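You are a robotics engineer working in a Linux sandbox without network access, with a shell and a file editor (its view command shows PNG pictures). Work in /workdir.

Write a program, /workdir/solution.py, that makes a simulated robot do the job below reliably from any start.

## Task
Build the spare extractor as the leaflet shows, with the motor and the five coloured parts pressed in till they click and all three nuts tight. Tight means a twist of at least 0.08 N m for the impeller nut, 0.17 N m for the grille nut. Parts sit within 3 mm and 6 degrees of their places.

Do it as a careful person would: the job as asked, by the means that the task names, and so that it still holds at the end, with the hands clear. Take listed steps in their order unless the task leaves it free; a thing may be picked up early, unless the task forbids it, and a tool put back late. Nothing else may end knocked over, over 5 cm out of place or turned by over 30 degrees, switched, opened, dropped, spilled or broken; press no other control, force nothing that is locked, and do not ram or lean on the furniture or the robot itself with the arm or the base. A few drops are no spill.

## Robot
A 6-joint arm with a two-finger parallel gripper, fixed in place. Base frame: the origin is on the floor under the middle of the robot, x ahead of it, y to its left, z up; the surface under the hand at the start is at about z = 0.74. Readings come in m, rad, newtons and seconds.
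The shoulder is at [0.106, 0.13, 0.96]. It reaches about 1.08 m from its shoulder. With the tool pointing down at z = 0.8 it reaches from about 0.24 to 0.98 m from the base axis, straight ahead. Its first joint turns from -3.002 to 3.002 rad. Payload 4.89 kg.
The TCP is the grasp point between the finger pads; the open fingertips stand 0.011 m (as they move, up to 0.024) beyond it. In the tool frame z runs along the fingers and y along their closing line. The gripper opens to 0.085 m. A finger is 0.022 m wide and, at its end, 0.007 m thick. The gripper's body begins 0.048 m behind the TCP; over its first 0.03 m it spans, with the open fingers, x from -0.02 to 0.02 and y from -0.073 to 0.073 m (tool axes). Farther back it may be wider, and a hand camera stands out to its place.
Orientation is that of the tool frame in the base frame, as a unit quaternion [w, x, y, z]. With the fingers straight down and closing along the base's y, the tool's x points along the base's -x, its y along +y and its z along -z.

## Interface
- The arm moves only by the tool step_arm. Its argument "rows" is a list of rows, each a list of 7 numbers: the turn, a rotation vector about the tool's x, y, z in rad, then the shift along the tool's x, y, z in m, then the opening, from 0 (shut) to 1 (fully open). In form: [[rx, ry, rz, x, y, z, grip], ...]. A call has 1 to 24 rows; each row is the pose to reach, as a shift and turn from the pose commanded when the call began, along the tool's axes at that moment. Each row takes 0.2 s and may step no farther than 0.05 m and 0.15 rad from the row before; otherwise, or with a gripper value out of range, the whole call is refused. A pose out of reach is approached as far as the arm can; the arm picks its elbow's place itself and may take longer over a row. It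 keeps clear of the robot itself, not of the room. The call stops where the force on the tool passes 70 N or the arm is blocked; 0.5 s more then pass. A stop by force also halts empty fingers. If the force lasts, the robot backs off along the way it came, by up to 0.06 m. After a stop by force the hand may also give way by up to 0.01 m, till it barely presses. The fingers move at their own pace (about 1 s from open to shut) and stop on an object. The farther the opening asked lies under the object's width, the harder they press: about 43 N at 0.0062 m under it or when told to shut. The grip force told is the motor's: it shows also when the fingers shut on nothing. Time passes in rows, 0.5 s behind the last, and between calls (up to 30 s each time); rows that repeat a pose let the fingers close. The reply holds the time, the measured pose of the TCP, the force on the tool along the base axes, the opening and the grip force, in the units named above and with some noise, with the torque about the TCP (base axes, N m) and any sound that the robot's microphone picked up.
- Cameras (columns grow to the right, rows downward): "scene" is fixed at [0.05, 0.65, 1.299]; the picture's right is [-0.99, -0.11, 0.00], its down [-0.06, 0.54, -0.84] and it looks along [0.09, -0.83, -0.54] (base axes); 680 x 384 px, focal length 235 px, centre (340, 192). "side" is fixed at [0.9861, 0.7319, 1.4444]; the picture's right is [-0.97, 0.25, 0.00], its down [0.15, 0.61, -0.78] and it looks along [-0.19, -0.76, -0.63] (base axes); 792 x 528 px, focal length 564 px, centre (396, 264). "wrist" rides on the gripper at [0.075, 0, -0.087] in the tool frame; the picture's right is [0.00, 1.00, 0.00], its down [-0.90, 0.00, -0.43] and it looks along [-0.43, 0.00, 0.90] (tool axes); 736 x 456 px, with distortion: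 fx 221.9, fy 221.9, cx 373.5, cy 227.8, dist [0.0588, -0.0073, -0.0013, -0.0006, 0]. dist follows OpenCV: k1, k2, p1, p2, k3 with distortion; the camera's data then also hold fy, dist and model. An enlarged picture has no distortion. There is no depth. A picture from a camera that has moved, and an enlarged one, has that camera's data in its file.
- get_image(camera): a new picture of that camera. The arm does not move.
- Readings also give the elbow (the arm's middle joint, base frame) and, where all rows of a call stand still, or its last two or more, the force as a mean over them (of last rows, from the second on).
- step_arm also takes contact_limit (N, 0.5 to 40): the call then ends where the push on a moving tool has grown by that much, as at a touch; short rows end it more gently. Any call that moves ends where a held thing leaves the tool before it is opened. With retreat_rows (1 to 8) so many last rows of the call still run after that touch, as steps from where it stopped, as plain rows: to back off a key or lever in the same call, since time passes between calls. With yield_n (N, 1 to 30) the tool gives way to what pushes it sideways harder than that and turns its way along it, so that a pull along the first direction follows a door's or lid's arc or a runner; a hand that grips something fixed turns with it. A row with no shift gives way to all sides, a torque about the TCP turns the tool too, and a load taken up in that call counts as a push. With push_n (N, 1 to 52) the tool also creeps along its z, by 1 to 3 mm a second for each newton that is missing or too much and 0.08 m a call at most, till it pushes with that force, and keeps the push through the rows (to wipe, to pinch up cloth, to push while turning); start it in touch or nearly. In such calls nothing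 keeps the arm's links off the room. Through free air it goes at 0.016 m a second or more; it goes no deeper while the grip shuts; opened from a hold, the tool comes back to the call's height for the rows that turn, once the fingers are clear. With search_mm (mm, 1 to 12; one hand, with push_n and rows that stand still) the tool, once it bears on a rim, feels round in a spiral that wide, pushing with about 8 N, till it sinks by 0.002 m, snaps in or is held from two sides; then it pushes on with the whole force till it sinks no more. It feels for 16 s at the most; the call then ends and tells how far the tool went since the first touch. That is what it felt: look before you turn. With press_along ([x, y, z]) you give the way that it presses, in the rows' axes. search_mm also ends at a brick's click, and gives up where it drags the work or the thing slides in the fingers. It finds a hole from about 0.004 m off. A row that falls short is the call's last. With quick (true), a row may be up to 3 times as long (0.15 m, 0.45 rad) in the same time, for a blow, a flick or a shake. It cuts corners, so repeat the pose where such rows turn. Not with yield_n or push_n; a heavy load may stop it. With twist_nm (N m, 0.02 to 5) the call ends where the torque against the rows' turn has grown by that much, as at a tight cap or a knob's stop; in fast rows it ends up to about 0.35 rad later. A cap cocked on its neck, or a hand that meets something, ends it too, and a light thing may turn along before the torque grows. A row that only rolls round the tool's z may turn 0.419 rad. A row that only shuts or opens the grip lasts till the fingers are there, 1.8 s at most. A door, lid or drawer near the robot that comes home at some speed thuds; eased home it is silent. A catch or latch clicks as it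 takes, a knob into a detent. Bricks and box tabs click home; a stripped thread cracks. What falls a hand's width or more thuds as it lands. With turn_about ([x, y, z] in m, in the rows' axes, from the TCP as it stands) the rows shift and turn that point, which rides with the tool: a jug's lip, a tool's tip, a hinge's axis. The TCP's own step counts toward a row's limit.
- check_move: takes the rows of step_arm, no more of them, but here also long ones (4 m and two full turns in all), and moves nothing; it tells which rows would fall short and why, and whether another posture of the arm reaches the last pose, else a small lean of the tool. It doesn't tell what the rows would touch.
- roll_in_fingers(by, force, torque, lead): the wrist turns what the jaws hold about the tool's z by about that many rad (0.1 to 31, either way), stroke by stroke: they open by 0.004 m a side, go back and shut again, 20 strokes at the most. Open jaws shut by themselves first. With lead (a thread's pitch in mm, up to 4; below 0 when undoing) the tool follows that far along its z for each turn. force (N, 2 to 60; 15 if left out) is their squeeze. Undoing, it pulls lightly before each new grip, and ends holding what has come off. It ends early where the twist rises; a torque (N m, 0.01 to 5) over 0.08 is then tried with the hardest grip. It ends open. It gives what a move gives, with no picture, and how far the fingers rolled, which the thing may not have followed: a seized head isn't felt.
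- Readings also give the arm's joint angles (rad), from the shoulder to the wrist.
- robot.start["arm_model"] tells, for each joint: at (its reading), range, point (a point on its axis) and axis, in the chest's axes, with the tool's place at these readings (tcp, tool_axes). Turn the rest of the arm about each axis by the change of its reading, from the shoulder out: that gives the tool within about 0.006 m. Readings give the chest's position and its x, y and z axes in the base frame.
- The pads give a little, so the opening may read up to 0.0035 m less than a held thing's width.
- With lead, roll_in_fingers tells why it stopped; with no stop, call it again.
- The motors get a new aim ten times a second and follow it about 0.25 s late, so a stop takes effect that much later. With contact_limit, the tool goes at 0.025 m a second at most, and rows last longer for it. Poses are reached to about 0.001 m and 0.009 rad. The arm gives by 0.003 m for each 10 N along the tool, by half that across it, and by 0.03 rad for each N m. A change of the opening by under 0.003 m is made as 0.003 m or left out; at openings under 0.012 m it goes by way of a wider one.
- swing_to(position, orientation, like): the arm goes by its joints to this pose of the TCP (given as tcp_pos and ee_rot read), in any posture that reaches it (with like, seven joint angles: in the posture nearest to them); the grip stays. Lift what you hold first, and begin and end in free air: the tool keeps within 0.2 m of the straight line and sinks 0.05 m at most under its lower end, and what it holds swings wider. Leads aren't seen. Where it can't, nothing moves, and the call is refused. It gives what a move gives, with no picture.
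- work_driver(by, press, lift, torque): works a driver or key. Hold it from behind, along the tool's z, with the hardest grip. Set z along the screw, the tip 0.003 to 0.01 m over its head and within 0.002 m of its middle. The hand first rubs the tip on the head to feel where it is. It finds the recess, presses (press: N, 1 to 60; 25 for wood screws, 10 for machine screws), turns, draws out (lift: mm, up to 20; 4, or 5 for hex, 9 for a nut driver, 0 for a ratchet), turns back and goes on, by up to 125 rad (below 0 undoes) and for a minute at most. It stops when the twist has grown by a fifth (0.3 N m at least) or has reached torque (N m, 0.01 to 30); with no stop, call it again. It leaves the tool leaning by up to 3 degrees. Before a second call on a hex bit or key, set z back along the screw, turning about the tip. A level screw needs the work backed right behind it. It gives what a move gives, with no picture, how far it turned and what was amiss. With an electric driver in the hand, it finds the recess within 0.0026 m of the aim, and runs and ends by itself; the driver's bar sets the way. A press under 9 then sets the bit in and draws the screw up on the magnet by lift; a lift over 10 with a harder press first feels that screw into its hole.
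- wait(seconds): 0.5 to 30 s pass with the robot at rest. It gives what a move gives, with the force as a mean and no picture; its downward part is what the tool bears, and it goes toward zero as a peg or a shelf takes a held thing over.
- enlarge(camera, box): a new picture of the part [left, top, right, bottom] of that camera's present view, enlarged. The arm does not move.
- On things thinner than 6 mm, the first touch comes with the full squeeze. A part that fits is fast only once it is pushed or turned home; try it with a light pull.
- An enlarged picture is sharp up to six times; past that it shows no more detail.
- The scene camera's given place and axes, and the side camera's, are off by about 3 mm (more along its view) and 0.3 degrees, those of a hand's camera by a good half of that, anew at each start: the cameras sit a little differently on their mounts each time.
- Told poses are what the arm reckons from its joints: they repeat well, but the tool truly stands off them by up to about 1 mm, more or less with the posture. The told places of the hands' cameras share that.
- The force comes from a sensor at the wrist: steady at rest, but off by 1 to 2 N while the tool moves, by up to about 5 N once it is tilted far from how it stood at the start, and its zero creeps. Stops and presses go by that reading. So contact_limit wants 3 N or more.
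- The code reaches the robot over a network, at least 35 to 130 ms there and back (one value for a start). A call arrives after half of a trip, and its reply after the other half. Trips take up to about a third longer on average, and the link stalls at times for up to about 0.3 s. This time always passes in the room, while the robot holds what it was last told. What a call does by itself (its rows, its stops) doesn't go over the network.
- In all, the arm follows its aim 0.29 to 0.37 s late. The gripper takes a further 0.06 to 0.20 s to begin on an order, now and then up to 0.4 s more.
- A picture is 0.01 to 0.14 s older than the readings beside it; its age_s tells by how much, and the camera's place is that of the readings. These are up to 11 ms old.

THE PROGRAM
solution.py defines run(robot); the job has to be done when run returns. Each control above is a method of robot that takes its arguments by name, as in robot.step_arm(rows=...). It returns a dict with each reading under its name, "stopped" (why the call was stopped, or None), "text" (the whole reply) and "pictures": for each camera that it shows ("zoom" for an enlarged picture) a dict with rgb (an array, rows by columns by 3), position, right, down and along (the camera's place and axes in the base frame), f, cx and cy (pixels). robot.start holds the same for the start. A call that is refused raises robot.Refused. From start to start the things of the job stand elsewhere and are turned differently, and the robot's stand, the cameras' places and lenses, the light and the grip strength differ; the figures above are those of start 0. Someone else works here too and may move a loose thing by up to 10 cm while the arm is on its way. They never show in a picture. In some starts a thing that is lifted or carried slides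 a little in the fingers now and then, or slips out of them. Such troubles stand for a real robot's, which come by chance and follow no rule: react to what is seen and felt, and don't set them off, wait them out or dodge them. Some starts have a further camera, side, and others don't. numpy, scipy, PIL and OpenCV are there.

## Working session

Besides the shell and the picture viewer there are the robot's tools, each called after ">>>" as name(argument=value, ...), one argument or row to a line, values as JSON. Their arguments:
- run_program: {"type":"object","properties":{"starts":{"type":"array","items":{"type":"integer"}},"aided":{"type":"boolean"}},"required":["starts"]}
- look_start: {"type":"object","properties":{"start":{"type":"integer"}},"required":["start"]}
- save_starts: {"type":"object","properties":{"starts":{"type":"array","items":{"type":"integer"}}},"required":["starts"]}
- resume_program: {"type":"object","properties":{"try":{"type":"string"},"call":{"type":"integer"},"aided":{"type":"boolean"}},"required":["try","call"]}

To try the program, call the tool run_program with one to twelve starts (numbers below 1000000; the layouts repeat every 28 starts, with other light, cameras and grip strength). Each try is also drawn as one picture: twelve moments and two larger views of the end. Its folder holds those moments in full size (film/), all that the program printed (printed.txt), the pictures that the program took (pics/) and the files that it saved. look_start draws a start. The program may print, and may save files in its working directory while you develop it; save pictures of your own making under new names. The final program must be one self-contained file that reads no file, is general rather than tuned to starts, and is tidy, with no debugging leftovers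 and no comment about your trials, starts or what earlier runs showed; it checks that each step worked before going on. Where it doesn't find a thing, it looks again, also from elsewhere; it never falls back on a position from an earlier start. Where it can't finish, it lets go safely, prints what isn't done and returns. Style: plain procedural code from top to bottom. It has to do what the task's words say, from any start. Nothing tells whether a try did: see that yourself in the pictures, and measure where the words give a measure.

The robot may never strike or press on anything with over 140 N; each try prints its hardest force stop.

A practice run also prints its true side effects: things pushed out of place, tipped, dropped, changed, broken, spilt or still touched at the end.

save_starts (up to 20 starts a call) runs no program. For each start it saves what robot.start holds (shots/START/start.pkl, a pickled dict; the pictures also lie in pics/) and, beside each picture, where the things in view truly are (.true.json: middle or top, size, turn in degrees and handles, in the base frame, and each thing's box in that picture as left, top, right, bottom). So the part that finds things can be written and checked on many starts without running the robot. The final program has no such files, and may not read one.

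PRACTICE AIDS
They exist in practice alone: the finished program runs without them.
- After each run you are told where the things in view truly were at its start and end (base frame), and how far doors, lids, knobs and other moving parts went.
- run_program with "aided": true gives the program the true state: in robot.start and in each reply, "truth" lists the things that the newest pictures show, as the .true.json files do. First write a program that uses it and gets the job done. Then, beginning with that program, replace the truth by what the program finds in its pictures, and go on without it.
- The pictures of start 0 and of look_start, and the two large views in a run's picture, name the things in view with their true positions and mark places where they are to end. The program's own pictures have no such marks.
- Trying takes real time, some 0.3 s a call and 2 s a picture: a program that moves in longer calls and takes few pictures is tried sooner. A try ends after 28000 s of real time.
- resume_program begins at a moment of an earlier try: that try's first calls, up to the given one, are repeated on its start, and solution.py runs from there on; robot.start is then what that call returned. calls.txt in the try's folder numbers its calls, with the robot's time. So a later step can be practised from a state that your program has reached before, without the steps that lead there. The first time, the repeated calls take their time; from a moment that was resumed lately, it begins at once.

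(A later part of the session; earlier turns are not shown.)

```bash
cd /workdir && cat src/debug.py src/y_resume.py dev/mkresume.py dev/tr.sh dev/calls.py dev/ed.py dev/crops.py dev/rp.py; ls runs
```

```text
# ================= development layer =================
import pickle, traceback, copy as _copy, time as _time
np.set_printoptions(precision=2, suppress=True, linewidth=200)
_TN=['terminal block','humidity sensor','timer module','pilot lamp','motor capacitor','fan motor','inlet ring','fan impeller','impeller nut','fan grille','grille nut','grille nut']
_lines, _crops, _states = [], [], {}
def _truth_error(part, pose):
    i = [p is part for p in S.parts].index(True); c = apply(pose, part.middle)
    T = [np.array(t['centre']) * 1000 - c for t in (getattr(S.robot, 'truth', None) or []) if t['name'] == _TN[i]]
    return min(T, key=np.linalg.norm) if T else None
def _crop(pic, part, pose, text, size=200):
    pts, _ = part_outline(part, pic, pose); px = project(pic, apply(pose, pts)); c = project(pic, apply(pose, part.middle))
    h = max(14, 1.5 * part.radius / grain_of(pic, pose[:3, 3])); k = size / (2 * h)
    M = np.array([[k, 0, size / 2 - k * c[0]], [0, k, size / 2 - k * c[1]]]); im = cv2.warpAffine(pic.rgb, M, (size, size))[..., ::-1].clip(0, 255).astype(np.uint8).copy()
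    for p in (px @ M[:, :2].T + M[:, 2])[::2]: cv2.circle(im, (int(round(p[0])), int(round(p[1]))), 1, (255, 0, 255), -1)
    cv2.putText(im, text, (2, 12), 0, .4, (0, 255, 255), 1); return im
def TRACE(kind, *a):
    n = len(S.robot.log) - 1
    if len(a) > 3 and hasattr(a[3], 'support'):
        name, part, pic, fit = a[:4]
        _crops.append((n, kind, name, _crop(pic, part, fit.pose, f'{n} {kind[:5]} {name[:9]} {fit.support:.2f}')))
        a = (name, f"q {getattr(fit,'quality',0):.2f} sup {fit.support:.2f} like {getattr(fit,'likeness',0):.2f} out {getattr(fit,'outside',0):.2f} seen {getattr(fit,'seen',0):.2f} up {fit.pose[2,2]:.2f} grain {grain_of(pic,fit.pose[:3,3]):.2f} err", _truth_error(part, fit.pose), *a[4:])
    _lines.append(f'{n} {kind} ' + ' '.join(f'{v:.2f}' if isinstance(v, float) else str(v) for v in a))
def SAVE(name):
    _states[name] = (len(S.robot.log) - 1, pickle.dumps({k: v for k, v in vars(S).items() if k not in ('robot', 'camera', 'hands')}))
class _Rec:
    def __init__(self, robot):
        self._r = robot; self.start = robot.start; self.Refused = robot.Refused; self.log = [('start', {}, self._strip(robot.start))]; self.truth = robot.start.get('truth')
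    def _strip(self, r):
        r = dict(r)
        if r.get('pictures'): r['pictures'] = {k: {a: b for a, b in c.items() if a != 'rgb'} for k, c in r['pictures'].items()}
        return r
    def __getattr__(self, name):
        def call(**kw):
            r = getattr(self._r, name)(**kw); self.log.append((name, kw, self._strip(r))); self.last = r
            if r.get('pictures') and 'truth' in r: self.truth = r['truth']
            if r.get('stopped') and 'as was asked' not in r['stopped']: TRACE('STOPPED', r['stopped'])
            if 'heard' in r.get('text', ''): TRACE('HEARD', r['text'].partition('heard')[2].split('\n')[0])
            return r
        return call
_run = run
def run(robot):
    rec = _Rec(robot); t = _time.process_time()
    try:
        _run(rec)
    except Exception:
        print(traceback.format_exc()[-500:])
    print('calls', len(rec.log), 'pictures', sum(bool(l[2].get('pictures')) for l in rec.log), 'robot time', max(l[2].get('time_s',0) for l in rec.log), 'cpu', round(_time.process_time() - t))
    if type(robot).__name__ != 'Replay':
        pickle.dump(rec.log, open('log.pkl', 'wb')); pickle.dump(_states, open('states.pkl', 'wb')); open('trace.txt', 'w').write('\n'.join(_lines) + '\n')
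        pickle.dump([(n, k, m, cv2.imencode('.jpg', im)[1]) for n, k, m, im in _crops], open('crops.pkl', 'wb'))


import pickle, base64, zlib
def run(robot):
    old = pickle.loads(zlib.decompress(base64.b64decode(b'eJzMnXdgVEXXxgMkNOm9E0IICYgmSxLYFPdQEkqQjkgnQCDRQDAJKCIY6SX0oIh0xQICYkU07ChNOlIU6R1p0hSkybfJzJllz52jvOIf334l5sfsuWeeM+fZuXvvbjK8Z0fkzeOV8xiRFZjpnZwwKC0rs9ygIQMHD3uqV9+U1ISnBg5JTk+KT02NH5aVWaRXakLflEFp6alD+qZnzcrK9MkdmZVZYFA/OWRWVpzX2Kwmefpkjc9qnxUYlyfOO857XFaiT6ZPv/RhgxNynpS3f8OsiRPkv+fLzBOV1bp165YPXI/c/xfnlZ7VZ2KTjDVFer50+sEVR1Jp73Urn0lz/jA3T+Ok7b2dKwY2vZB55zfnhg/LTawRneZ4d3Ja219d4y7eaLBi4Q/NnG9Nnln/qyV/OIqMWbRi9N7eji/X/zLa+XIzR9klewvddY3b82DJ5XtP5Qevv31cdWS50sgs0Dc5qe+LCf2yJmZ6JyYk98tqnemdmpIyMCvRO7FAzkwTC+E8C8Xldc2z5MQm011P793v8NycI/T+YGtf4foJSZPfyvn9+JafW+Ye+e2hU3N+ZtRtMSr39yVTfHN+LvqrZ3rOT7HnlT45z1vUscDgnN99d/mk5Pzu+830Hrm/z1k0OOd3sXVXi5yfGYdnJOaOX/hHUs7P3i/cGJ8bt1zvGSJ3JgX7J72SPiQ1IS2rR1agNXtZJVf2GcWK1K0S++1Z59jJg9buG3PW8VnvTxpsLbMkenL92+8/U3cyjJbcWUiNezJvwzJdKmzP/nlHQsMuxdPEzNZJEDJNZBd2Vi7X239zNuo5eox39jf3JzyS7q4UXf/bcqVrOTTDf2kmHPK5ceXiEptBpJC/eOkBCa6nxLX/38Y3Ex3UaP00aJChRsY99IuP59Pg3z1Nj3YnWRCf31nQ/1D/5Ir4NPfs8IcPir/UZ8dDEa+HxhdBGodHlGuTzTXy4aPVU6Ge9phiS5HTws2bQcn6uQ9XVjdyfoY2g1pn++c89D/R0jVtuTan3u5nPo1PqP33z2y5Lsc7yJND8bB1/+GwXi2/ePiZcnI6jP/2nMcOkmlcU258HTo+YZzBK9zd1naB1/hFh3515nlvXtj1mBOO02tut7/+3T7Hzi0vBK2eNA3ee+knx9aA086ZY/u9sLr1GWfFTy5G+bzzi/PtLyteXO0YKX6tUulU1597Z5fZdt83ZPhx58mbQ6tdGHjRUdfHdXBf6QH8A7vt4XrHlWgG/drK/zwRV879y0O6xT/apFTyjvSdLcZV3vRiNp1UazVuZ/nu1d4o2TqaTqrZ2k2Hu3UcEI3JPsak3mwG7QVOqoH7F89JJWR694lPSzBMLt/Y3KlVsOWU+cazOoXccntNhVyP9emTMKhvYlZi3sz8aX3jk+NTXa92iSWbFMy1vlrjIWucK1pmgZTBCYOSBg3IagZBMkimz+D41PRcZ870yXmVdL0GF++QNHBwckLr+IEJaYPj++a8cAa1z8p9kR7kYlmZxdITUgcmDYpP9u2TnNL3xSzXi3dKiutH/pTU+EEDXAN8EockJ+cEtc7mQFy+3FI1hjKuKaTv/Su7S30RuvfZu7f6VxUD+s+oBT+cdlyYvn7/pTH1xUdNinX+rHQ1F8953HTQ8TuK5O3xXGgewPFyXCXxysbK07ZuOOr4s5/r17NujnHo+DWXR5XZMSUvYPy5t0f+uC+hvCWfWhPXDan4dTlLPjge83k792HT+WM+yE/OyvlZXceh4zEf5JjnpALvuH7/2kE5jYO87tSc3310HMyf5nOpYc7aKmuJg+Mxn/7reoUO+SXEUq/mS1J6xK4MsdSLjkd9cDytV8RO15JuFWKZFx1P86H1wvG0XnQ85mNZh7njGgJdh3NzdbFbxu/I/T3Csg5b5ObREOg6xDh0/MXc3yOs65Dkg/Oi+eh5qXzousJ86DrEOHQ85kPXVWRunRpaOI2D/Hbu/CMs65Dmg+uQxsHxmI9lHSp96DrEOJZ1qPSh6wrzoesQ49DxNB9aL7oOaT60XqSOwPgPMP4DjB8C44fA+CFQP1S6WfJROlvywfHUDzF/xn+A8R9g/BAYP7TEQU79EPNn/NkSB8cz/gOM/wDjP8D4ITB+CIwfWvKh9SJ9YcmH1suyDs3+A4z/AOOHwPghMH4I1A/1vMz+bMlHz4v4IebP+A8w/gO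MHwLjh5Y4yKkfYv6MP1vi4HjGf4DxH2D8Bxg/BMYPgfFDSz60XnQdMv6s81EcmP0GMPsNYPYbwOw3NCf9pTnpL2D2G8DsN4DZHwKzPwRmfwjM/lDnSfzQMi/KiR8Csz8EZn8IdH+o+s5SL9WnlnrR8eT1y1Iv5RuWedHxNB9mP2+pFx2P+VjWoed6Bma/Acx+Q+dJ+ktz0l+ak/4CZr8BzH4DmP0hMPtDYPaHwOwPdZ7EDy3zopz4ITD7Q2D2h0D3h5Z16Pl6YamXZR16vn5Z6kXXIXn9stTLsg5JPsx+3lIvUkf6+g7MfgOY/QbmSfcbmjN+SPcbwOw3gNlvALM/BGZ/CMz+EJj9oc6T8UNLHGZ/CMz+EJj9IdD9Iakj3T9b6kXHM35I9/OWedHxjD9b8mH285Z6Wdah2X/o6zsw+w2dJ+OHdL+hOfVDZr8BzH4DmP0hMPtDYPaHwOwPdZ6MH1riMPtDYPaHwOwPge4PLevQ7D90/2ypF11XjB/S/bylXpZ1aPZnSz60XjlvfcZn5k9LSU7ql/N2I3PpoS7+Ryj+hy/5J483YzMLJMYP6pcsr1cZLljhG7Lm94Cr5Gb1qM+66sD/ynlWMwhW+RRIN10q+/sj15VHHvp4UUL/kygN/pMoj6alW0NPLZs+vpZzHi9K6H8SpcF/EqXu/7Qu8SGvaMRVzjlkQqZPWkJ87sUCda0tzmt8VnymT8Kg9NRhWc2ghrwUlemd9mLSIMN7/4H43r/IpxUS8qevIMoR7gdmbmN4JOH0QTmNjw8aHx80vi+Y4yOn8ZFb8geMvyz3UQm5Pr6Z+zHjbQy3xNf5m7klvs7fzCPhY8mB5m/mfsx4G8Mt8XX+Zm6Jr/M3c11fS/5m7seMtzGcxqcPyml8fND4+LDkT/6dchrfsj4Jj5SXHb1z7tN5tE63CfmzgvrpBZQ/1ynnUZPhIRYuf9oJ1w8LN8dHTuPjg8avAEz+wOQPTP7gGR/nQ/Vxc8/4lIdYOBOf5O/mTHxg4tP8yb97WTiJT3iIhTPxaf76JxOf5k9+6voy+bs5qS+TP41D4+uHhZvjW9YniWPJH//dwpn86fokceyy0/MPTOrn2hP/zf0JXsZHXWUUqUkDczYOmT59XHtr+V+pCWnyzoPEOYlDXZuL1JQhg3Jvd0vIGZHpkxzfJyE5KzN/7o1waVkTMvOnp6S+NCQhq3Vmvj7xqVnNHIflLS+Z3oNTjLdOuO8LuXVq64Twr886psyZ9OLF8Wed85r1eH3dlEXRT+y6Ep1ebyqsn5nLHZ+fl+Pmb7nV8sLObdl1/CqXGpiYJuZ2uFm62HsietqOu32e6Lk5eu2tnBsGrzhq3enT8cAj3lqW6dM/d4YTMgsmDE3qlzCob4JrDjdzz436Z/oMSI3P2TW1y7lt41yDM+nvFtjhkLdteOdsu7ISv8sskDSoV865yd9Otcry1BXLn01zVHqx50dn/H5zvlOsW4u6Y/c7Ml66aVt8NFDEjxt38dyDK87d73XKE9Q7zdmzX4sdK6q3cHgdL7fiFW+nY2fzaxEHh7RynCiR4agzdr9z/LXEb++74gyO7BT6x8+NHm2q+VPj+yUNSVPTSQgr+tepF+3qLhSfwfHpOfeq7BvSJ7GrvLMksUdm8cQhriWWlD7MNy1hUFpKalZirxxNEhJcmsT/450kb59///7wzwLF3Nyfvvqd3n01xi//pVCQ2J/7s4b7HWwyHt/ZwPFynPud+Wtbclaam2McOl6/E4Xxc8+gK1vykWfclaz5qPGYj9xR19b5Yz7IZV7uedHxmA9yzBPfGaOcxkGO74whx/xpPvIdkoqWODge89nxmjPxwqe1LPWa2fTY2szutSz1ouNRHxxP6zVkXk6+/pZ50fGWfEi9cDytFx2v38mk61C9s0HXoX7Hhq5D9c4GXVf4TgtdhxiHjtfvRNF1SPLBeVnywXmpfOi6wnzoOsQ4dDzmQ9cVvjNGOY2DHN8Zo+uK5oPrkMbB8ZiPZR0qfeg6xDiWdaj0oesK86HrEOPQ8ZZ8SL3oOrTkQ+pF6giM/wDjP8D4ITB+CIwfgsUPpW6WfJTO1nzUeOqHmD/jP8D4DzB+CIwfWuIgp36I+TP+bImD4xn/AcZ/gPEfYPwQGD8Exg+t+ZB6kb6w5kPqZVmHZv8Bxn+A8UNg/BAYPwSLH+K8zP5szQfnRfwQ82f8Bxj/AcYPgfFDSxzk1A8xf8afLXFwPOM/wPgPMP4DjB8C44fA+KE1H1Ivug4Zf9b5KA7MfgOY/QYw+w1g9huak/7SnPQXMPsNYPYbwOwPgdkfArM/BGZ/qPMkfmiZF+XED4HZHwKzPwS6P1R9Z6mX6lNLveh48vplqZfyDcu86HhLPub9vKVedDzmY1mHnusZmP0GMPsNnSf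pL81Jf2lO+guY/QYw+w1g9ofA7A+B2R8Csz/UeRI/tMyLcuKHwOwPgdkfAt0fWtah5+uFpV6Wdej5+mWpF12H5PXLUi/LOiT5MPt5S71IHenrOzD7DWD2G5gn3W9ozvgh3W8As98AZr8BzP4QmP0hMPtDYPaHOk/GDy1xmP0hMPtDYPaHQPeHpI50/2ypFx3P+CHdz1vmRccz/mzJh9nPW+plWYdm/6Gv78DsN3SejB/S/YbmFj807zeA2W8Asz8EZn8IzP4QmP2hzpPxQ0scZn8IzP4QmP0h0P2hZR2a/Yfuny31ouuK8UO6n7fUy7IOzf5szYfUK/dOksSkf76FpA7+hx/5J49bSBKTH+PWkaHNwKZiPt5tII8TJfQ/idLgP4lSRd8AEfH4ujxmlND/JEqD/3JGa9XtGYnOHlnqo8y5N2Ykfq9vyUhcb43ti++fe+lrtHWE/OknPA9EuR+YuY3hkYTTB+U0Pj5ofHzQ+Ph8Gh85jY+/W/IHz/g6P3J8yunxqT6UW+KT3ym3xAcmPnjGr4PPF57jKMfnUW5jOI1PH5TT+Pig8fFhyZ/8O+U0Pv5uyR8wfm4jbX2kJgkQ8mcV9RMvtLq554VWykMsXP60E64fFm6OTy8U0zg0fhVg8gcmf2DyB8/4+KD6uLlnfMpDLJyJT/J3cyY+MPFJ/gFgzt/NiT6Eh1i4Ob5+WLg5vqW+JI4lf/x3C2fyp/UlceSNAIk//stXqQM9shIPuv7vMF7wTzw6MfFY4vHEExMST7ZOPKWv5iee/rur27d7zknI+Oasc99nV9vOG3vW4Tdh/urdry2O/nXB9MTpNSbANsmdl9W4mb/VKlCv9PbsPV7HSvW+nSpKnptQovMHIvut8F2O3j6bs2VbX3XsHVcu+dtHvJCfeHFC4iV95T7xsrzIvW5D5vYL+3+Q1+wTr73QKo+XV+L1v5tLysJJeeY9uOJY7ix8tMP5vo6vOpct8WHP0U6vMRObHmtwxnlh6K8fzfm9r6Pc+Stptx9ccV72mpN/ZnRjh9f0auO3HfzZGXdiUcZvPUY7vUc3D5j/V2PnuHpxxxe7xvUu0dyn1guNH20ut2X2S8tfbdx/a6i8RJ94/4Vuruw9rs/7pCcNTMi9Ku/dJ3lIwqNclJe3bYcIuen2F54fNwgRcpOOb/rixw3c4z0//hAi5F6mJvk4mJt7fvzBzT0//hAi5ElbDUs+8iSvhiUfHO/5cZVgnb/nx0OC1Zvt7nnR8Z4fVwnWeXp+XCXYMi/KPT+uEqzzp/nIk2BfSxwcr/XJnefTlnrNyB33tLVeZDzqg+NpvdJz83jKMi86nuZD64XjLfUi4z0/zvzQOvT4uIF7HXp+3OChdejx8Qf3uvL8+IObe378wc09P/7w0Dok+eC8aD56Xh4fV3GvK8+Ph7jXoefHQ9zjPT+u4l5Xnh9XCbbMi3LPj6u41xXNB9chjYPjtT50HSp96DrU+tB1qPSh6wrzoesQ49DxNB9aL7oOaT60XqSOwPgPMP4DjB8C44fA+CFQP1S6WfJROlvywfHUDzF/xn+A8R9g/BAYP7TEQU79EPNn/NkSB8cz/gOM/wDjP8D4ITB+CIwfWvKh9SJ9YcmH1suyDs3+A4z/AOOHwPghMH4I1A/1vMz+bMlHz4v4IebP+A8w/gOMHwLjh5Y4yKkfYv6MP1vi4HjGf4DxH2D8Bxg/BMYPgfFDSz60XnQdMv6s81EcmP0GMPsNYPYbwOw3NCf9pTnpL2D2G8DsN4DZHwKzPwRmfwjM/lDnSfzQMi/KiR8Csz8EZn8Ilv2h7DtLvVSfWutFxpPXL0u9lG9Y5kXH03yY/by1XmS89kO6Dj3XMzD7DWD2GzpP0l+ak/7SnPQXMPsNYPYbwOwPgdkfArM/BGZ/qPMkfmiZF+XED4HZHwKzPwTL/pCuQ8/XC2u96Dr0fP2y1IuuQ/L6Za0XXYckH2Y/b6kXqSN9fQdmvwHMfgPzpPsNzRk/pPsNYPYbwOw3gNkfArM/BGZ/CMz+UOfJ+KElDnLqh8z+EJj9IVj2h551pPtna73IeMYP6X7eMi86nvFnSz7Mft5SL8s6NPsPfX0HZr+h82T8kO43NKd+yOw3gNlvALM/BGZ/CMz+EJj9oc6T8UNLHOTUD5n9ITD7Q7DsD+k6NPsP3T9b6kXXFeOHdD9vrRddh2Z/tuRD6/XIF+Vt+B8B5J/+04vy4Srm412Uf5woof9JlAb/SRT3RfnGj6/LY0YJ/U+iNPgvZ/TwRXn3t4Q/ynX5v/nsdIDwPBblfmDmNoZHEk4flNP4ehzDaXx6yYpyGh+5JX/wjI+ftQ0gx6cc41NOP7OL3BIfmPjAxMe8Ga7jg+dxdXzCdXzC6Wd2kVviAxMfmPjAxAfP+PjveFx8UI7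xKbcxnManD+5+B8ppfHxY8meeZ1mfhFvyB4zP3VdgaPJgoQ6ifuJ1Wzf3vG5LeYiFy592wvXDws3x6XVnGofG9wMmf2DyByZ/wPjy38uSeXlZOMY38xAmjiU+MPGBiQ9MfJ1/R8mB5k85xjfzECaOJT4w8YGJD0x8nb/8GWzJn3JSX0v+5jg0vn5YuDm+ZX2SOJb88d8tnMmfrk8S5//HfREVXnzw2d51Z52DxbSpMOqsI+XCs386a70XfXh2317DK0yGXpI7C6lxz8VXKD6r6vbsE3emfBtb/QVxe2PVatE2kX35Trr3n+M2Z99+IL/goPK9ItNnPtZ9EeeLbHs+Zs12fV/E9/94X8Rtr4FTfnYde29CvzNL+w1z7PH55dX3X2vo9Dq+YsW1Iu86Xy20bnkRFy9Z8fu2+x9cceZt/9N5yH7e6dXbv/q5Z4476zaK9J9V0e6sXL3Ixy989rzjSqmRQ++7xgV3nLTnjR6NH20u6r6IjMlDXxn1hF3fF/EjvS+i8OCk5JR03+T4gYNzbo7Il5rQj7k3Quh7yUp5ebV/q2ZR76fLwvC2k2Y3XbJVf4VZrPfFdrtOl4FtJZY5nWsuaf7NWxenl3WUgYZbe++cVuu25oeaOz//GErDuspjj7QSefTcunX/pcqVyyWhXZ7AdSUWuf/m1Ik32mZ+2KoElDwQXmhtlSc0L/lNqym3NxeB71vt67zYr7jmnWu/MWv6KwXB8cvAr0u3Lal5u3rVu9/KzgdHV45tlGd9Kc1v9H4mbEuX+46762PGiFOlNe+10Ser9FfXHeWmP7O294oymovb5b6YVuiYY1KN0WsGVSmr+VypixN1Qr5D6uJEnZBHSF2cqJOOL3URqJPOX+oiuiqdtA5SF4E6Id8odRHFlE7IlS7iOaUT8mNSF9FW6YRc6SKuKJ2Ql5W6iASlE3KlizikdEKudBFTlU7IY6Qu4pjSCfm3UhcRqnRCrnQRTqUTcrV+BOqE/LjURZRROiEvJXUR3ymdkKv1I1An5J2kLkKtH83vSl2cd5ROyF+SujhRJ+RP3MnVxYk6If+ljewr1An5ZtVXav1oXlX1VbbSCfla1VdHlE7IW6m+6q50Ql5E9dVppRPyDaqvSiidkEepvuqtdNJ1UX3VS+mE/Lbqq/tKJ+RKF0hTOiHHvvpWrh/Nd27rc2ZfvcqQnPrEp3fL/qjW1Z+O34MbfLNwZyXYVHjDvEPJ1zX/5sXYT/66XRHOvHZk1Xc18LXzT0eHmCM1Zn9WAbrMW9UseVN+zYfNOrvnT6/ysOT5crEdCxTVvMqeyCFvny8DPz1Vc9mkfiU1HyJ8yi8aWgreeKdwwajbpd1xbJ/7TE0oDq1W+8Dg8HKa335m1ZhOHQvBwpYFpj5fqoLmkd6BfnX25YWd+5K77x5TUfODcGVR4Xx/Os6N/P23jPGVNG+46Ntitc+fciSdWx1wv2xlzTOkLk7UCflmqYsTdUJ+VuoiUCfk3aUuAnVCrnQRryidkCtdBOqEfLTURaQpnZArXcTLSifki6Qu4pbSCbnSRdiVTjp/qYs4pXRCnih1ES2UTjqO1EW8onRCfkPqIvYqncj6ESeVTmT9iG5KJ7J+BOqEvJLURfysdEI+VOoi1Ppxx5G6CNQJ+V9SF6HWj+aNpC5ih9IJ+XWpi/OM0gn5AKmLE3VC7q36apfSCfl61Vdq/Wi+T/VVttJJ66P6qpPSCfk7qq+GK52Q71F9VV3phHyU6qt0pRPy5qqvxiqddHzVV4UdUifk21VfoU7IlS7wu9IJOfZVmNKJrB/iP3Yw+48dzP5jB7P/2MHsP3Yw+48dzP7jimP0HzuY/ccOZv+xg9l/7GD2HzuY/ccOZv+xg9l/7GD2HzuY/ccOZv+xg9l/7GD2HzuY/ccOZv9x5W/0HzuY/ccVx+g/djD7j14/xH/0+iH+o9cP8R87mP3HDmb/0euH+I8dzP5jB7P/2MHsP3Yw+48dzP5jB7P/2MHsPy59jP5jB7P/2MHsP3Yw+48dzP7jim/0HzuY/ccOZv+xg9l/7BB4qG+lpKdLQ4/0bncLVv9BratIiP8jYEzopVIQXrz3pfL5Lmje/32/kKrPlYICCZfnP7Pppuaf/d5r+ucpJWHSOzXWvlUafSkS7raoc/xiVAkIP13v7HsjvDWP3blyj8+4ojBhecjVq1MKal5tWJ+8J0sUhrwdkyqtshXRfHHNwQNnBOUH3x3b1p/vVlzzinvebl3vRB5YUMsn8PT9EpqnjmwYfDXrjqNw0qmzCflKaT752lfTyt246tg9++MPvda6ecjJRefuVD7smH3sh1lZ1Upr/orUxYk6IW8gdXGiTsgLSV2cqBPyTKmLQJ2QK10E6oRc6SJQJ+Q+UhdRWemEXOkiFimdkC+Uuog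KSifkSheRonRCrnQRM5ROyJUuooXSCbnSRQxUOiHvLXURzZVOZP2IfEonsn4E6kTWj0CdkDeVuojJSifk1aUuIo/SiawfgTohryp1EfOVTshflbo4CymdkM+Tujh3KZ2Qp0tdnKgT8i1psq+ClE7Ibaqv1PrR/Eo/2VeJSifk41RffaF0Qh6i+uqe0gn5aNVXcUon5N6qr6oqnZBXUn31kdIJ+TuqrwKUTsiVLjBc6YRc6QLzlU5k/UA9pRPyR7y2Lf/Gr77QXTn3qmHof3RRu7Ursgz4GFc6HzNI6H8RpMF/Nx3PT1PLv9D8KFdtn8Q393y9vbw+cC6ABjsqQbGwRo3GTnG/mXOn9LyBpQuXgVcLl27buZ/7TbP1e55vvPrDu44FvfcfSWldSfMqHUZNGLnLS6QP7z094WhFzcOmvfdNRrGy4vVWvfdvbeB+82rRsdHHd/lUFoufOLH2jx2/6uOmrju/cX1iBbHy2PiqC73cbzL4ThztnFreZRaHa/x5uWV5zdPfGDHq8sEfHOsudYfuwZU1vx+6bPhHnxeDvs8sLng5rZzmU4p0O3KraEVI7XTqzRr1fDQ36+AHZh38wKyDH5h18AOzDn5g1sEPzDr4gVkHPzDr4AdmHfzArIMfmHWwMTrYGB1sjA42Rgcbo4ON0cHG6GBjdLAxOtgYHWyMDpGMDpGMDpGMDpGMDpGMDpGMDpGMDpGMDpGMDpGMDvxVYQ8TOV719eLhF0vB8mLd54SG4E7UC14fcHHzkJZF4FbkkIMlb+GZlReUPP7iRr9xNxzt+3TtvWaGNheYuTp5yNhvbjlD+097YkljN9+bkr929bVFRbHhxb02tNbvXEPA+ac7BJUuLS5+m1Gpw6gT+ri3in4++XRESbF/qk/j+Gu4U/GCDr++uL7fvnwi6esLqb4v6Xc84fVhEa++Ovk7R9UP2ha3heh3TuH71/cc/exjH1j+21NF1nyq3ymG2NSBW95YVRIWv/LDnO5n9DubQHXAq3RUB+RUB+RUB+RUB+RUB+RUB+RUB50n0QE51QE51QG5WYcQRocQRocQRocQRocQRocQRocQRocQRocQRocQRocQiw5ymdiZvrAzfWFn+sLO9IWd6Qs70xd2pi/sTF/Ymb6wM33x3111TpwTn3h0QuKxzAJ9E+MH9s/5jPf/dul5R52KM88+uOIotOzs+e/qpjv61RtR550ji6L3vzBgWfjoidBwaS53fq3GRU+8Xz4sdnu2LSNkcqmxKWL42RLLqiUvzm406F657bA9+g916fnM8RLRPf/6Hy49yyu2G77Z3bz5c9fU9WZ1EXrYlh1587y/Xl+ErpL3ny5Ch0UXS3Hku+j8eNqkN/bXPuEY6bxfJ89X9Z1en+yfMm3tJufi1KuF9rl4+uaArGfyXXRs7FY7PalxR4dXsYSQAt33Ol8s8MX80CdaO4pcyMh69mIrx66UJs/+9eCKs+1ffV+PGtH40WalLkIn92zZs1PkU/oidN285CJ0ob7xg+P7JqXLr83PPywhOTnl5Ue5DF3L68ej7d/0hbnftqu4/+A+vWP8cWWjUg27+0JA0c+6dB5xU/O1jsW7zn1eHVZmTXrlm0/clzW3Nbo7dURANfi9ysHVk7e7Lyu/tfXGhLxlqsDtznnPxX3l3ql29qvdc9K4ivDutWVt1kS4L+/G10wY0GRiOVhSom6/2vH6b1l47Vhw45uYoNLQZeL8TdurVNZ8UVvHis8uFIP4sxMOroqvqvn9nz/5KOVuflh0Zlbo8VrVNe/07YEVedrcdxwO3z9jd7D7r+JMW3+58bhnf3W899zgrRvHu/mnUhcn6oS8ttTFiToh/0TqIlAn5LekLgJ1Qq50<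 truncated 17275 characters >25MPs5y31ouuK8R/A9UzHM35I9xue87L6Id1vALPfAGa/Acz+UD+P8R8dh45n/JDuDy3zopz6IbM/BGZ/CHR/SNcV4z86Dh3P+CHdz1vmRccz/mzJh9nPW+qlL/JxH04Klv8R1yuul/sXr3/8cJK6cVReHKylnlbhcT+cFKsuDgbn/FHz3KuCuR8fy7kkWMpwSfDZInn02/8VVQihXiPwp5eVy48AqBuOLDzMwmUA0HzS/AMT51foaImPnMb35GFMHHf8MpGrS0e+1NYSHzmN78nDmDju+Dl49awWlvjIaXxPHsbEccdvc2lD60tNG1viI6fxPXkYE8cd30Vd/xtmiY+cxvfkYUwcd/xPSufMrKolPnIa35OHMXEs8YGJD0x8YOIDo48lPnJGH0t8zzju+G1lXSzxkdP4njyMieOOHyXXlSU+chrfk4cxcSz9ZYmPnOkvS3zPOBZ/sMRHzviDJb5nHHd89dMSHznjb5b4nnEAPPzoIf+kHOObeRgTxxIfmPjAxAcmvs7fw+8eyp9yjG/mYUwcS3xg4gMTH5j4On8PP30of8oxvpmHMXEs8YGJD0x8YOLr/D38+qH8Kcf4Zh7GxLHEByY+MPGBia/z93g9eCh/yjG+mYcxcSzxgYkPTHxg4uv8PV5vHsqfcoxv5mFMHEt8YOIDEx+Y+DR/YPLXnMQnPIyJY4lP89eciU/zJ3F0fS35U07qa8nfHMcSH5j4dP1Y8jfHAfB4PX4of8oxvpmHMXEs8YGJD0x8YOLr/D1e7x/Kn3KMb+ZhTBxLfGDiAxMfmPg6f4/9hPX1y5K/mYcxcSzxgYlPX78s+Zvj6Nd3S/6UY3wzD2PiWOIDE5/uHyz5m+OA5+/W80dL/mYexsRxx2fOH4E5fwTm/BGY80dgzh+BOX8E5vwRmPNHz9f/h+Iz54+EhzFx3PGZ80dgzh+BOX8E5vzR8/XzofjM+SPhYUwcd3zm/BGY80dgzh+BOX8E5vwRmPNHYM4fgTl/9Hx9sOpjic+cP5I47vjM+SMw54/AnD8Cc/4IzPkjMOePwJw/AnP+CMz5IzDnj8CcPwJz/gjM+SMw54/AnD8Cc/7o+fOh+PiT8TdLfM84AGNXXpj5zekGcKPk/YXzSubV/PqMoPBV+cOh/aoe0bVL1NQ8oeOkT1d62aBPkXiov+5pzZ//fcX+iimB8PFbm2r1/zBU81lvHZlb7loZ+Hr46M4FkxtoflEeT+DxkbeRxxN4fOS95fFEf3V85Cvl8UQHdXzka+XxxER1fDJf4VVKHh/5NXk80VEdH3k/eTyRoI6PXB1P4PGRT5LHE3h85PeVvvr4GEfpi8fXx1X64vHJfKGjOj6ZL2Sq4/9tfSHGXF8XN9bXxY31dXFjfV3cWF8XN9bXxY31dXFjfV3cWF8XN9bXxY31dXFjfV3cWF8XN9bXxY31zYljqm/OcU31dc/Xs77u+XrW1z1fz/pmtDTX18WN9XVxY31d3FhfFzfW18WN9XVxY31d3FhfFzfW18WN9XVxY31d3FhfFzfW18WN9XVxY31z4pjqm3NcU33d8/Wsr3u+nvV1ceYzFKarKKB2raB3wUC5/CMKAQwPtXAZ5hnNN+bsDj7uYImPnMb35KFMHHd8+erX1hIfOY3vyUOZOO74OfhAoRaW+MhpfE8eysRxx689tE/toScbWeIjp/E9eSgTxx2/d+4/hFniI6fxPXkoE8cdf/fEnJlVscRHTuN78lAmjjv+ccmBxkdO43vyUCaOO34/OS9LfOQ0vicPZeK44wfKuljiI6fxPXkoE8cdf5FcV5b4yGl8Tx7KxLH0lyU+cqa/LPE947jjb5J9bYmPnMb35KFMnP9r79yDojqvAI68K8ZV0hqMa5SEqMRVUa9Tkwj3mKhUjUrMY9CxCi5LAGEXYVHSVsWKD+KOrQVjQlNCgmI0Tp4EHxXvrY8ENeNUHSVNY5M2EZzEERKnPmIe/Xa/x+699zut1Xam0+EfcX/D/s655+D99ozDuUE/+2rxc47c3yx+oycNDPejkPunmXO/nCuIx+IHxA+IHxC/yN9wvwvJ38y5X84VxGPxA+IHxA+IX+RvuJ+G5G/m3C/nCuKx+AHxA+IHxC/yN9yvQ/I3c+6XcwXxWPyA+AHxA+IX+RvOg5D8zZz75VxBPBY/IH5A/ID4Rf6G8yYkfzPnfjlXEI/FD4gfED8gfpG/4TwLyd/MuV/OFcRj8QPiB8QPiF/kbzgvQ/I3c+6XcwXxWPyA+AHxA+IX+RvO45D8zZz75VxBPBY/IH5A/ID4Rf6G8z4kfzPnfjlXEI/FD4gfED8gfpG/4fOE9fyy5C/nCuKx+AHxm88vS/5yTxoYPq+E5G/m3C/nCuKx+AHxA+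IHxC/yN7y2zo+W/OVcQTxBPzI/AjI/AjI/AjI/AjI/AjI/AjI/AjI/Gs//ED8yP5q4gniCfmR+FNzsR+ZHkyfoR+ZHQOZHQOZHQOZHQOZHQOZHQOZHQOZHQOZHQOZHQOZHQOZHQOZHQOZHQOZHQOZHQOZHQOZHQOZHQOZHQOZHQOZHQOZHQOZHQOZHQOZHQOZHQOZHQOZHQOZHQOZHQOZH41fr/c3iN3LL/U34Z5XtnNKjYxx4M77tSPo184ZNhNLi61OOpSjwziebZjz9dKLgMeXb76mvSIHIy5kZkf1HCH590DOvtbmGwA/iLl95q3OM4C+U1e9+fMztUDD606/nlY8TvIjG03l8zt+m8XQvi895BI2nx7L4nPek8fQrLD7nLJ5ezeJzzuLpFSw+5yU0nr6Lxec8msbTY1h8zlk8ncfnvIbG03l8zpex+vL4nLN4Ir6Iy+rL6i04iwdXWXzT9cImFt90vcb+wmR5fwmX9pdwaX8Jl/aXcGl/CZf2l3BpfwmX9pdwaX/9/0sj6y/h0v4SLu0v4dL+Ei7tL+HS/hIu7a8/rqy/wes19jd4vcb+Bq/X2N+KqfL+Ei7tL+HS/hIu7S/h0v4SLu0v4dL+Ei7tL+HS/hIu7S/h0v4SLu0v4dL+Ei7tL+HS/hIu7a8/rqy/wes19jd4vcb++vO5qV3PD4QuUepF4fTB6fpj9K/+XUpBCoKGrHyu+vdXPr/j6Ri4vl+HNvv1z8emDWvX+m3bOv/cpIaWUffOvf+roo0wk3K1iX3fvV2OExVn3k5ddDXjfFuHU5/mtsOV15ta9m9tfjV3Y53Yo1S45lb3KP1+sy3ti3ldsj1KVeHV/ePuyhZ7lJaa9yj1yc0vKfUOptuU2NrnglfCiZw9hwn5lSU7q2/gV5b4i17/qX2GCeZ9hsNEc+leQ9FV+tKVd2C67V+uOTyz7oDiah0K7Vt6Ljh9+JpYc3j3ws/ur4tJgn3LptgKF4tn+4Y1n5hQt7IuATRvnDKrNknwrz5IrLo07kt11NFX7JPEUwjCwg6Pd7745tk+evgzLw96oDy4FvGNtY9EfZiZqJ+c+Pdffbop+DSn/WrphmmnhujRf3nvZO6O2wRneeqtNE+x5jCR5qlrNE+d8yaap87yFLyV5qmxPAU/SPMElqfgzTRPeJ/mKbhG84RvzgbyFFxeTzvI62kHeT3tIK+nHeT1tIO8nnaQ19MO8nraQV5PO8jraQd5Pe0grye5Xmk97SCvp8jTVE8HUk8HUk8HUk8HUk8HUk8HUk8HUk8HUk8HUk8HUk8HUk8HUk8HUk/Hja057Nd+YVrJSwMh7fiIN3cc5gvJ74PLPzmU+POMO6DvpYgJI/8aD5z3bD8xcF1FFKzeZzt+rkdw5+QE+n6N+zjvQ9+vcx/nlfT9uo35OGfv14cznykf3cZ8nIfT9+trmI/zH7Pr4T7OE9j1dDEf5+z9EMF8nN/cmkN7yNMY4qb3Nu437I09fyFdPb770S9W37X7hpcbtkZknY7/rlN97eNXf6Epz6p9kuIyFp8Z3WLbU3x77OdV8Abl2hH2fU1rx25OTx6VmtU8J/b0/iw9Yfxm59nhY1L79/gyZm72SPEchlW3vNxw+9C0+B9OPCY7lPe6hi262DqcH8o391BMwynet9Tl9Lhz/seP8YJa8umj+6TuPqm7T2rGu09qyrtP6v/7k7r/u8XffPh9pzrv/La0z54o12yHbKvX1S1PTUgf/eDUtkpopFy9k33fjodWbEluz2hJLszasGvBCn1oZav96ublLbWP/+69+fWPivH51k/qFWmlRwaPP/1fPKldvpgSl7fEle0l57Avtsxd6MnOceXU0CC01qe0QBBfpNfjKZQsMg5W8o6xKcUlSy5qrurHahZVnlJ9F3fZ1qx6gf57aFoPH++e13kp95R6LHPotcrFF9XrP/2b+/0BO7VAmAaP/p1zTU3D3Y3agCVKw1ZPo7b+wFsnl3R1ak/5H6c9ZP0NVdIXXeDJd3tLJYlG05KkLFPHzd879SOtOiHyyd4jutSvlxfs81afV2N32ufmPPituko/+tLk5mtq/Z2jziZF/0ELaKOW5ud488hPYHLguQq1vqhcT4nTJQljrPwn/EEw7IEMe5iuyFPm9v7Tara5D1YNKr1PmzRnZevajgsaVDRoL3v/rB36PvlPi4/Phq4BeyvD/Y+0TH43a7U+RUv27Nmo101Ww45mHG4sPqNFzKpf+nz+DK2m4vz2LeR9iQ9l/GhlxwU1Zdfw29r2PaHfUDVj8jxlpfnup2ry7vH1WuhyO/MWOPNKPEXZktTDyYvevvBcpaZqHWURefEzZ86c5l+KE/hjOvm4tbDq4djyI10tXdWO1ECICK+nWFqIcFoI+G1WZn267zfgGxs/qO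fspfDczxLPHXykCA7FVSUtS/ql/vAfGwsKLq2FnQOSovplbdTzn4+Zk/NRLSjpH2RuO+rUA1Fii7O9+SR/V82MDT38P/WFruxSl7+f9Hp9keQjajF53Zf2t2zkPwBq6F0r')))
    vars(S).update(old); S.robot, S.hands, S.parts = robot, {}, parts_in_order()
    for a, b in zip(S.parts, old["parts"]):
        a.pose, a.found, a.evidence, a.seat, a.in_hand = b.pose, b.found, b.evidence, b.seat, b.in_hand
    note(robot.start); S.camera = wide_picture()
    first = [p.name for p in S.parts].index('impeller')
    for part in S.parts[first:]:
        if not install(part):
            print("Not done:", part.name); break
    else:
        print("done")
    travel(arm_frames(raised(S.tool, S.bench + 300))[-1])
"""usage: mkresume.py RUN STATE -> builds solution.py that resumes from that saved state; prints call"""
import sys,pickle,base64,zlib,os
st=pickle.load(open(f'/workdir/runs/{sys.argv[1]}/states.pkl','rb'))
if len(sys.argv)<3: print({k:v[0] for k,v in st.items()}); sys.exit()
n,b=st[sys.argv[2]]
open('/workdir/src/y_resume.py','w').write(f'''

import pickle, base64, zlib
def run(robot):
    old = pickle.loads(zlib.decompress(base64.b64decode({base64.b64encode(zlib.compress(b))!r})))
    vars(S).update(old); S.robot, S.hands, S.parts = robot, {{}}, parts_in_order()
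    for a, b in zip(S.parts, old["parts"]):
        a.pose, a.found, a.evidence, a.seat, a.in_hand = b.pose, b.found, b.evidence, b.seat, b.in_hand
    note(robot.start); S.camera = wide_picture()
    first = [p.name for p in S.parts].index({sys.argv[2].rstrip("0123456789")!r})
    for part in S.parts[first:]:
        if not install(part):
            print("Not done:", part.name); break
    else:
        print("done")
    travel(arm_frames(raised(S.tool, S.bench + 300))[-1])
''')
os.system('cd /workdir; ./build.sh a_base.py b_pictures.py c_space.py d_housing.py e_bench.py f_parts.py g_see.py h_plan.py i_do.py j_run.py y_resume.py debug.py')
print('call',n)
#!/bin/bash
# usage: tr.sh RUN REGEX
grep -E "$2" /workdir/runs/$1/trace.txt | sed -E 's/ (out|up|grain) [-0-9.]+//g; s/ +/ /g; s/\[ /[/g; s/ \]/]/g' | cut -c1-${3:-160}
import sys; sys.path.insert(0,'/workdir/dev'); import pickle, numpy as np
from scipy.spatial.transform import Rotation
np.set_printoptions(precision=1,suppress=True,linewidth=200)
L=pickle.load(open(f'/workdir/runs/{sys.argv[1]}/log.pkl','rb')); a,b=int(sys.argv[2]),int(sys.argv[3]); p0=None
for c in range(a,min(b+1,len(L))):
    n,kw,r=L[c]
    if 'tcp_pos' not in r: print(c,n); continue
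    p=np.array(r['tcp_pos'])*1000; w,x,y,z=r['ee_rot']; R=Rotation.from_quat([x,y,z,w])
    if p0 is None: p0,R0=p,R; print('origin',p)
    print(c,n[:4],{k[:6]:(len(v) if k=='rows' else v) for k,v in kw.items() if k!='press_along'},'t',round(r['time_s']),p-p0,np.degrees((R*R0.inv()).as_rotvec()),'F',np.array(r['ft_force']),'T',np.array(r['ft_torque'])*100,'w',round(r['gripper_width']*1000,1),(r['stopped'] or '')[17:int(sys.argv[4]) if len(sys.argv)>4 else 40])
def sub(f,a,b,n=1):
    f='/workdir/src/'+f if '/' not in f else f
    s=open(f).read(); assert s.count(a)>=1,(f,a); open(f,'w').write(s.replace(a,b) if n==0 else s.replace(a,b,n))
import sys,pickle,cv2,re; sys.path.insert(0,'/workdir/dev'); from rp import sheet
pat=re.compile(sys.argv[1]); ims=[]
for run in sys.argv[2:]:
    for n,k,m,j in pickle.load(open(f'/workdir/runs/{run}/crops.pkl','rb')):
        if pat.search(f'{n} {k} {m}'): ims.append(cv2.imdecode(j,1))
print(len(ims)); sheet(ims[:54],9)
import pickle,cv2,glob,numpy as np,os,sys
SRC='a_base b_pictures c_space d_housing e_bench f_parts g_see h_plan i_do j_run'.split()
def load(g,skip=()):
    g.setdefault('TRACE',lambda *a:None)
    for f in SRC:
        p=f'/workdir/src/{f}.py'
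        if os.path.exists(p) and f not in skip: exec(compile(open(p).read(),p,'exec'),g)
def log(run):
    L=pickle.load(open(f'/workdir/runs/{run}/log.pkl','rb'))
    F=sorted(glob.glob(f'/workdir/runs/{run}/pics/*.png'),key=lambda f:int(os.path.basename(f).split('_')[0]))
    by={}
    for f in F:
        n,k=os.path.basename(f)[:-4].split('_'); by.setdefault(k,[]).append(f)
    for name,kw,r in L:
        for k,c in (r.get('pictures') or {}).items(): c['file']=by[k].pop(0)
    return L
def rgb(c):
    return dict(c,rgb=cv2.imread(c['file'])[...,::-1].copy())
def pictures(g,run):
    """all hand pictures of a run, as the program's picture objects"""
    S=g['S']; L=log(run); out=[]
    for i,(name,kw,r) in enumerate(L):
        g['note'](r)
        for k,c in (r.get('pictures') or {}).items():
            if k in('wrist','zoom'):
                p=g['picture_from'](rgb(c)); p.kind=k; p.call=i; p.truth=r.get('truth'); p.file=c['file']; out.append(p)
    return out
def init(g,run=None):
    S=g['S']; S.base=np.array([60,0,960.]); S.hands={}; S.lens=np.eye(4); S.bench=740.; S.clicked=False; S.held=None; S.room=None; S.parts=[]; S.fixtures=[]; S.opening=85.
    if run: S.housing,S.lens=pickle.load(open(f'/workdir/runs/{run}/housing.pkl','rb')); S.bench=S.housing[2,3]-59.0
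class Replay:
    replay=True
    class Refused(Exception): pass
    def __init__(s,run): s.L=log(run); s.i=0; s.start=s._r(s.L[0][2])
    def _r(s,r):
        r=dict(r)
        if r.get('pictures'): r['pictures']={k:rgb(c) for k,c in r['pictures'].items()}
        return r
    def __getattr__(s,name):
        def call(**kw):
            s.i+=1
            if s.i>=len(s.L) or s.L[s.i][0]!=name: raise SystemExit(f'replay diverges at {s.i}: {name}')
            return s._r(s.L[s.i][2])
        return call
def crop(g,pic,part,pose,size=240,text=''):
    pts,_=g['part_outline'](part,pic,pose); px=g['project'](pic,g['apply'](pose,pts)); c=g['project'](pic,g['apply'](pose,part.middle))
    h=max(14,1.7*part.radius/g['grain_of'](pic,pose[:3,3])); k=size/(2*h)
    M=np.array([[k,0,size/2-k*c[0]],[0,k,size/2-k*c[1]]]); im=cv2.warpAffine(pic.rgb,M,(size,size))[...,::-1].clip(0,255).astype(np.uint8).copy()
    for p in px@M[:,:2].T+M[:,2]: cv2.circle(im,(int(round(p[0])),int(round(p[1]))),1,(255,0,255),-1)
    cv2.putText(im,text,(2,12),0,.42,(0,255,255),1); return im
def sheet(ims,cols,out='/workdir/dev/a.png'):
    ims=list(ims); ims+=[ims[0]*0]*(-len(ims)%cols)
    cv2.imwrite(out,np.vstack([np.hstack(ims[i:i+cols]) for i in range(0,len(ims),cols)]))
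def state(g,run,name):
    n,b=pickle.load(open(f'/workdir/runs/{run}/states.pkl','rb'))[name]; init(g); vars(g['S']).update(pickle.loads(b)); return n
def pic_at(g,run,call,L=None):
    L=L or log(run); S=g['S']
    for name,kw,r in L[:call+1]: g['note'](r)
    k,c=list(L[call][2]['pictures'].items())[0]; p=g['picture_from'](rgb(c)); p.truth=L[call][2].get('truth'); p.call=call; return p
003_start0
004_start0
005_start0
006_start10
007_start10
008_start10
009_start10
010_start10
011_start10
012_start10
013_start10
014_start10
015_start10
016_start1
016_start22
016_start24
016_start3
016_start4
016_start9
017_start1
017_start10
017_start16
017_start22
017_start24
017_start3
017_start4
017_start9
018_start3
018_start9
019_start1
019_start11
019_start14
019_start15
019_start20
019_start5
019_start8
019_start9
020_start10
020_start5
021_start10
021_start5
022_start5
```

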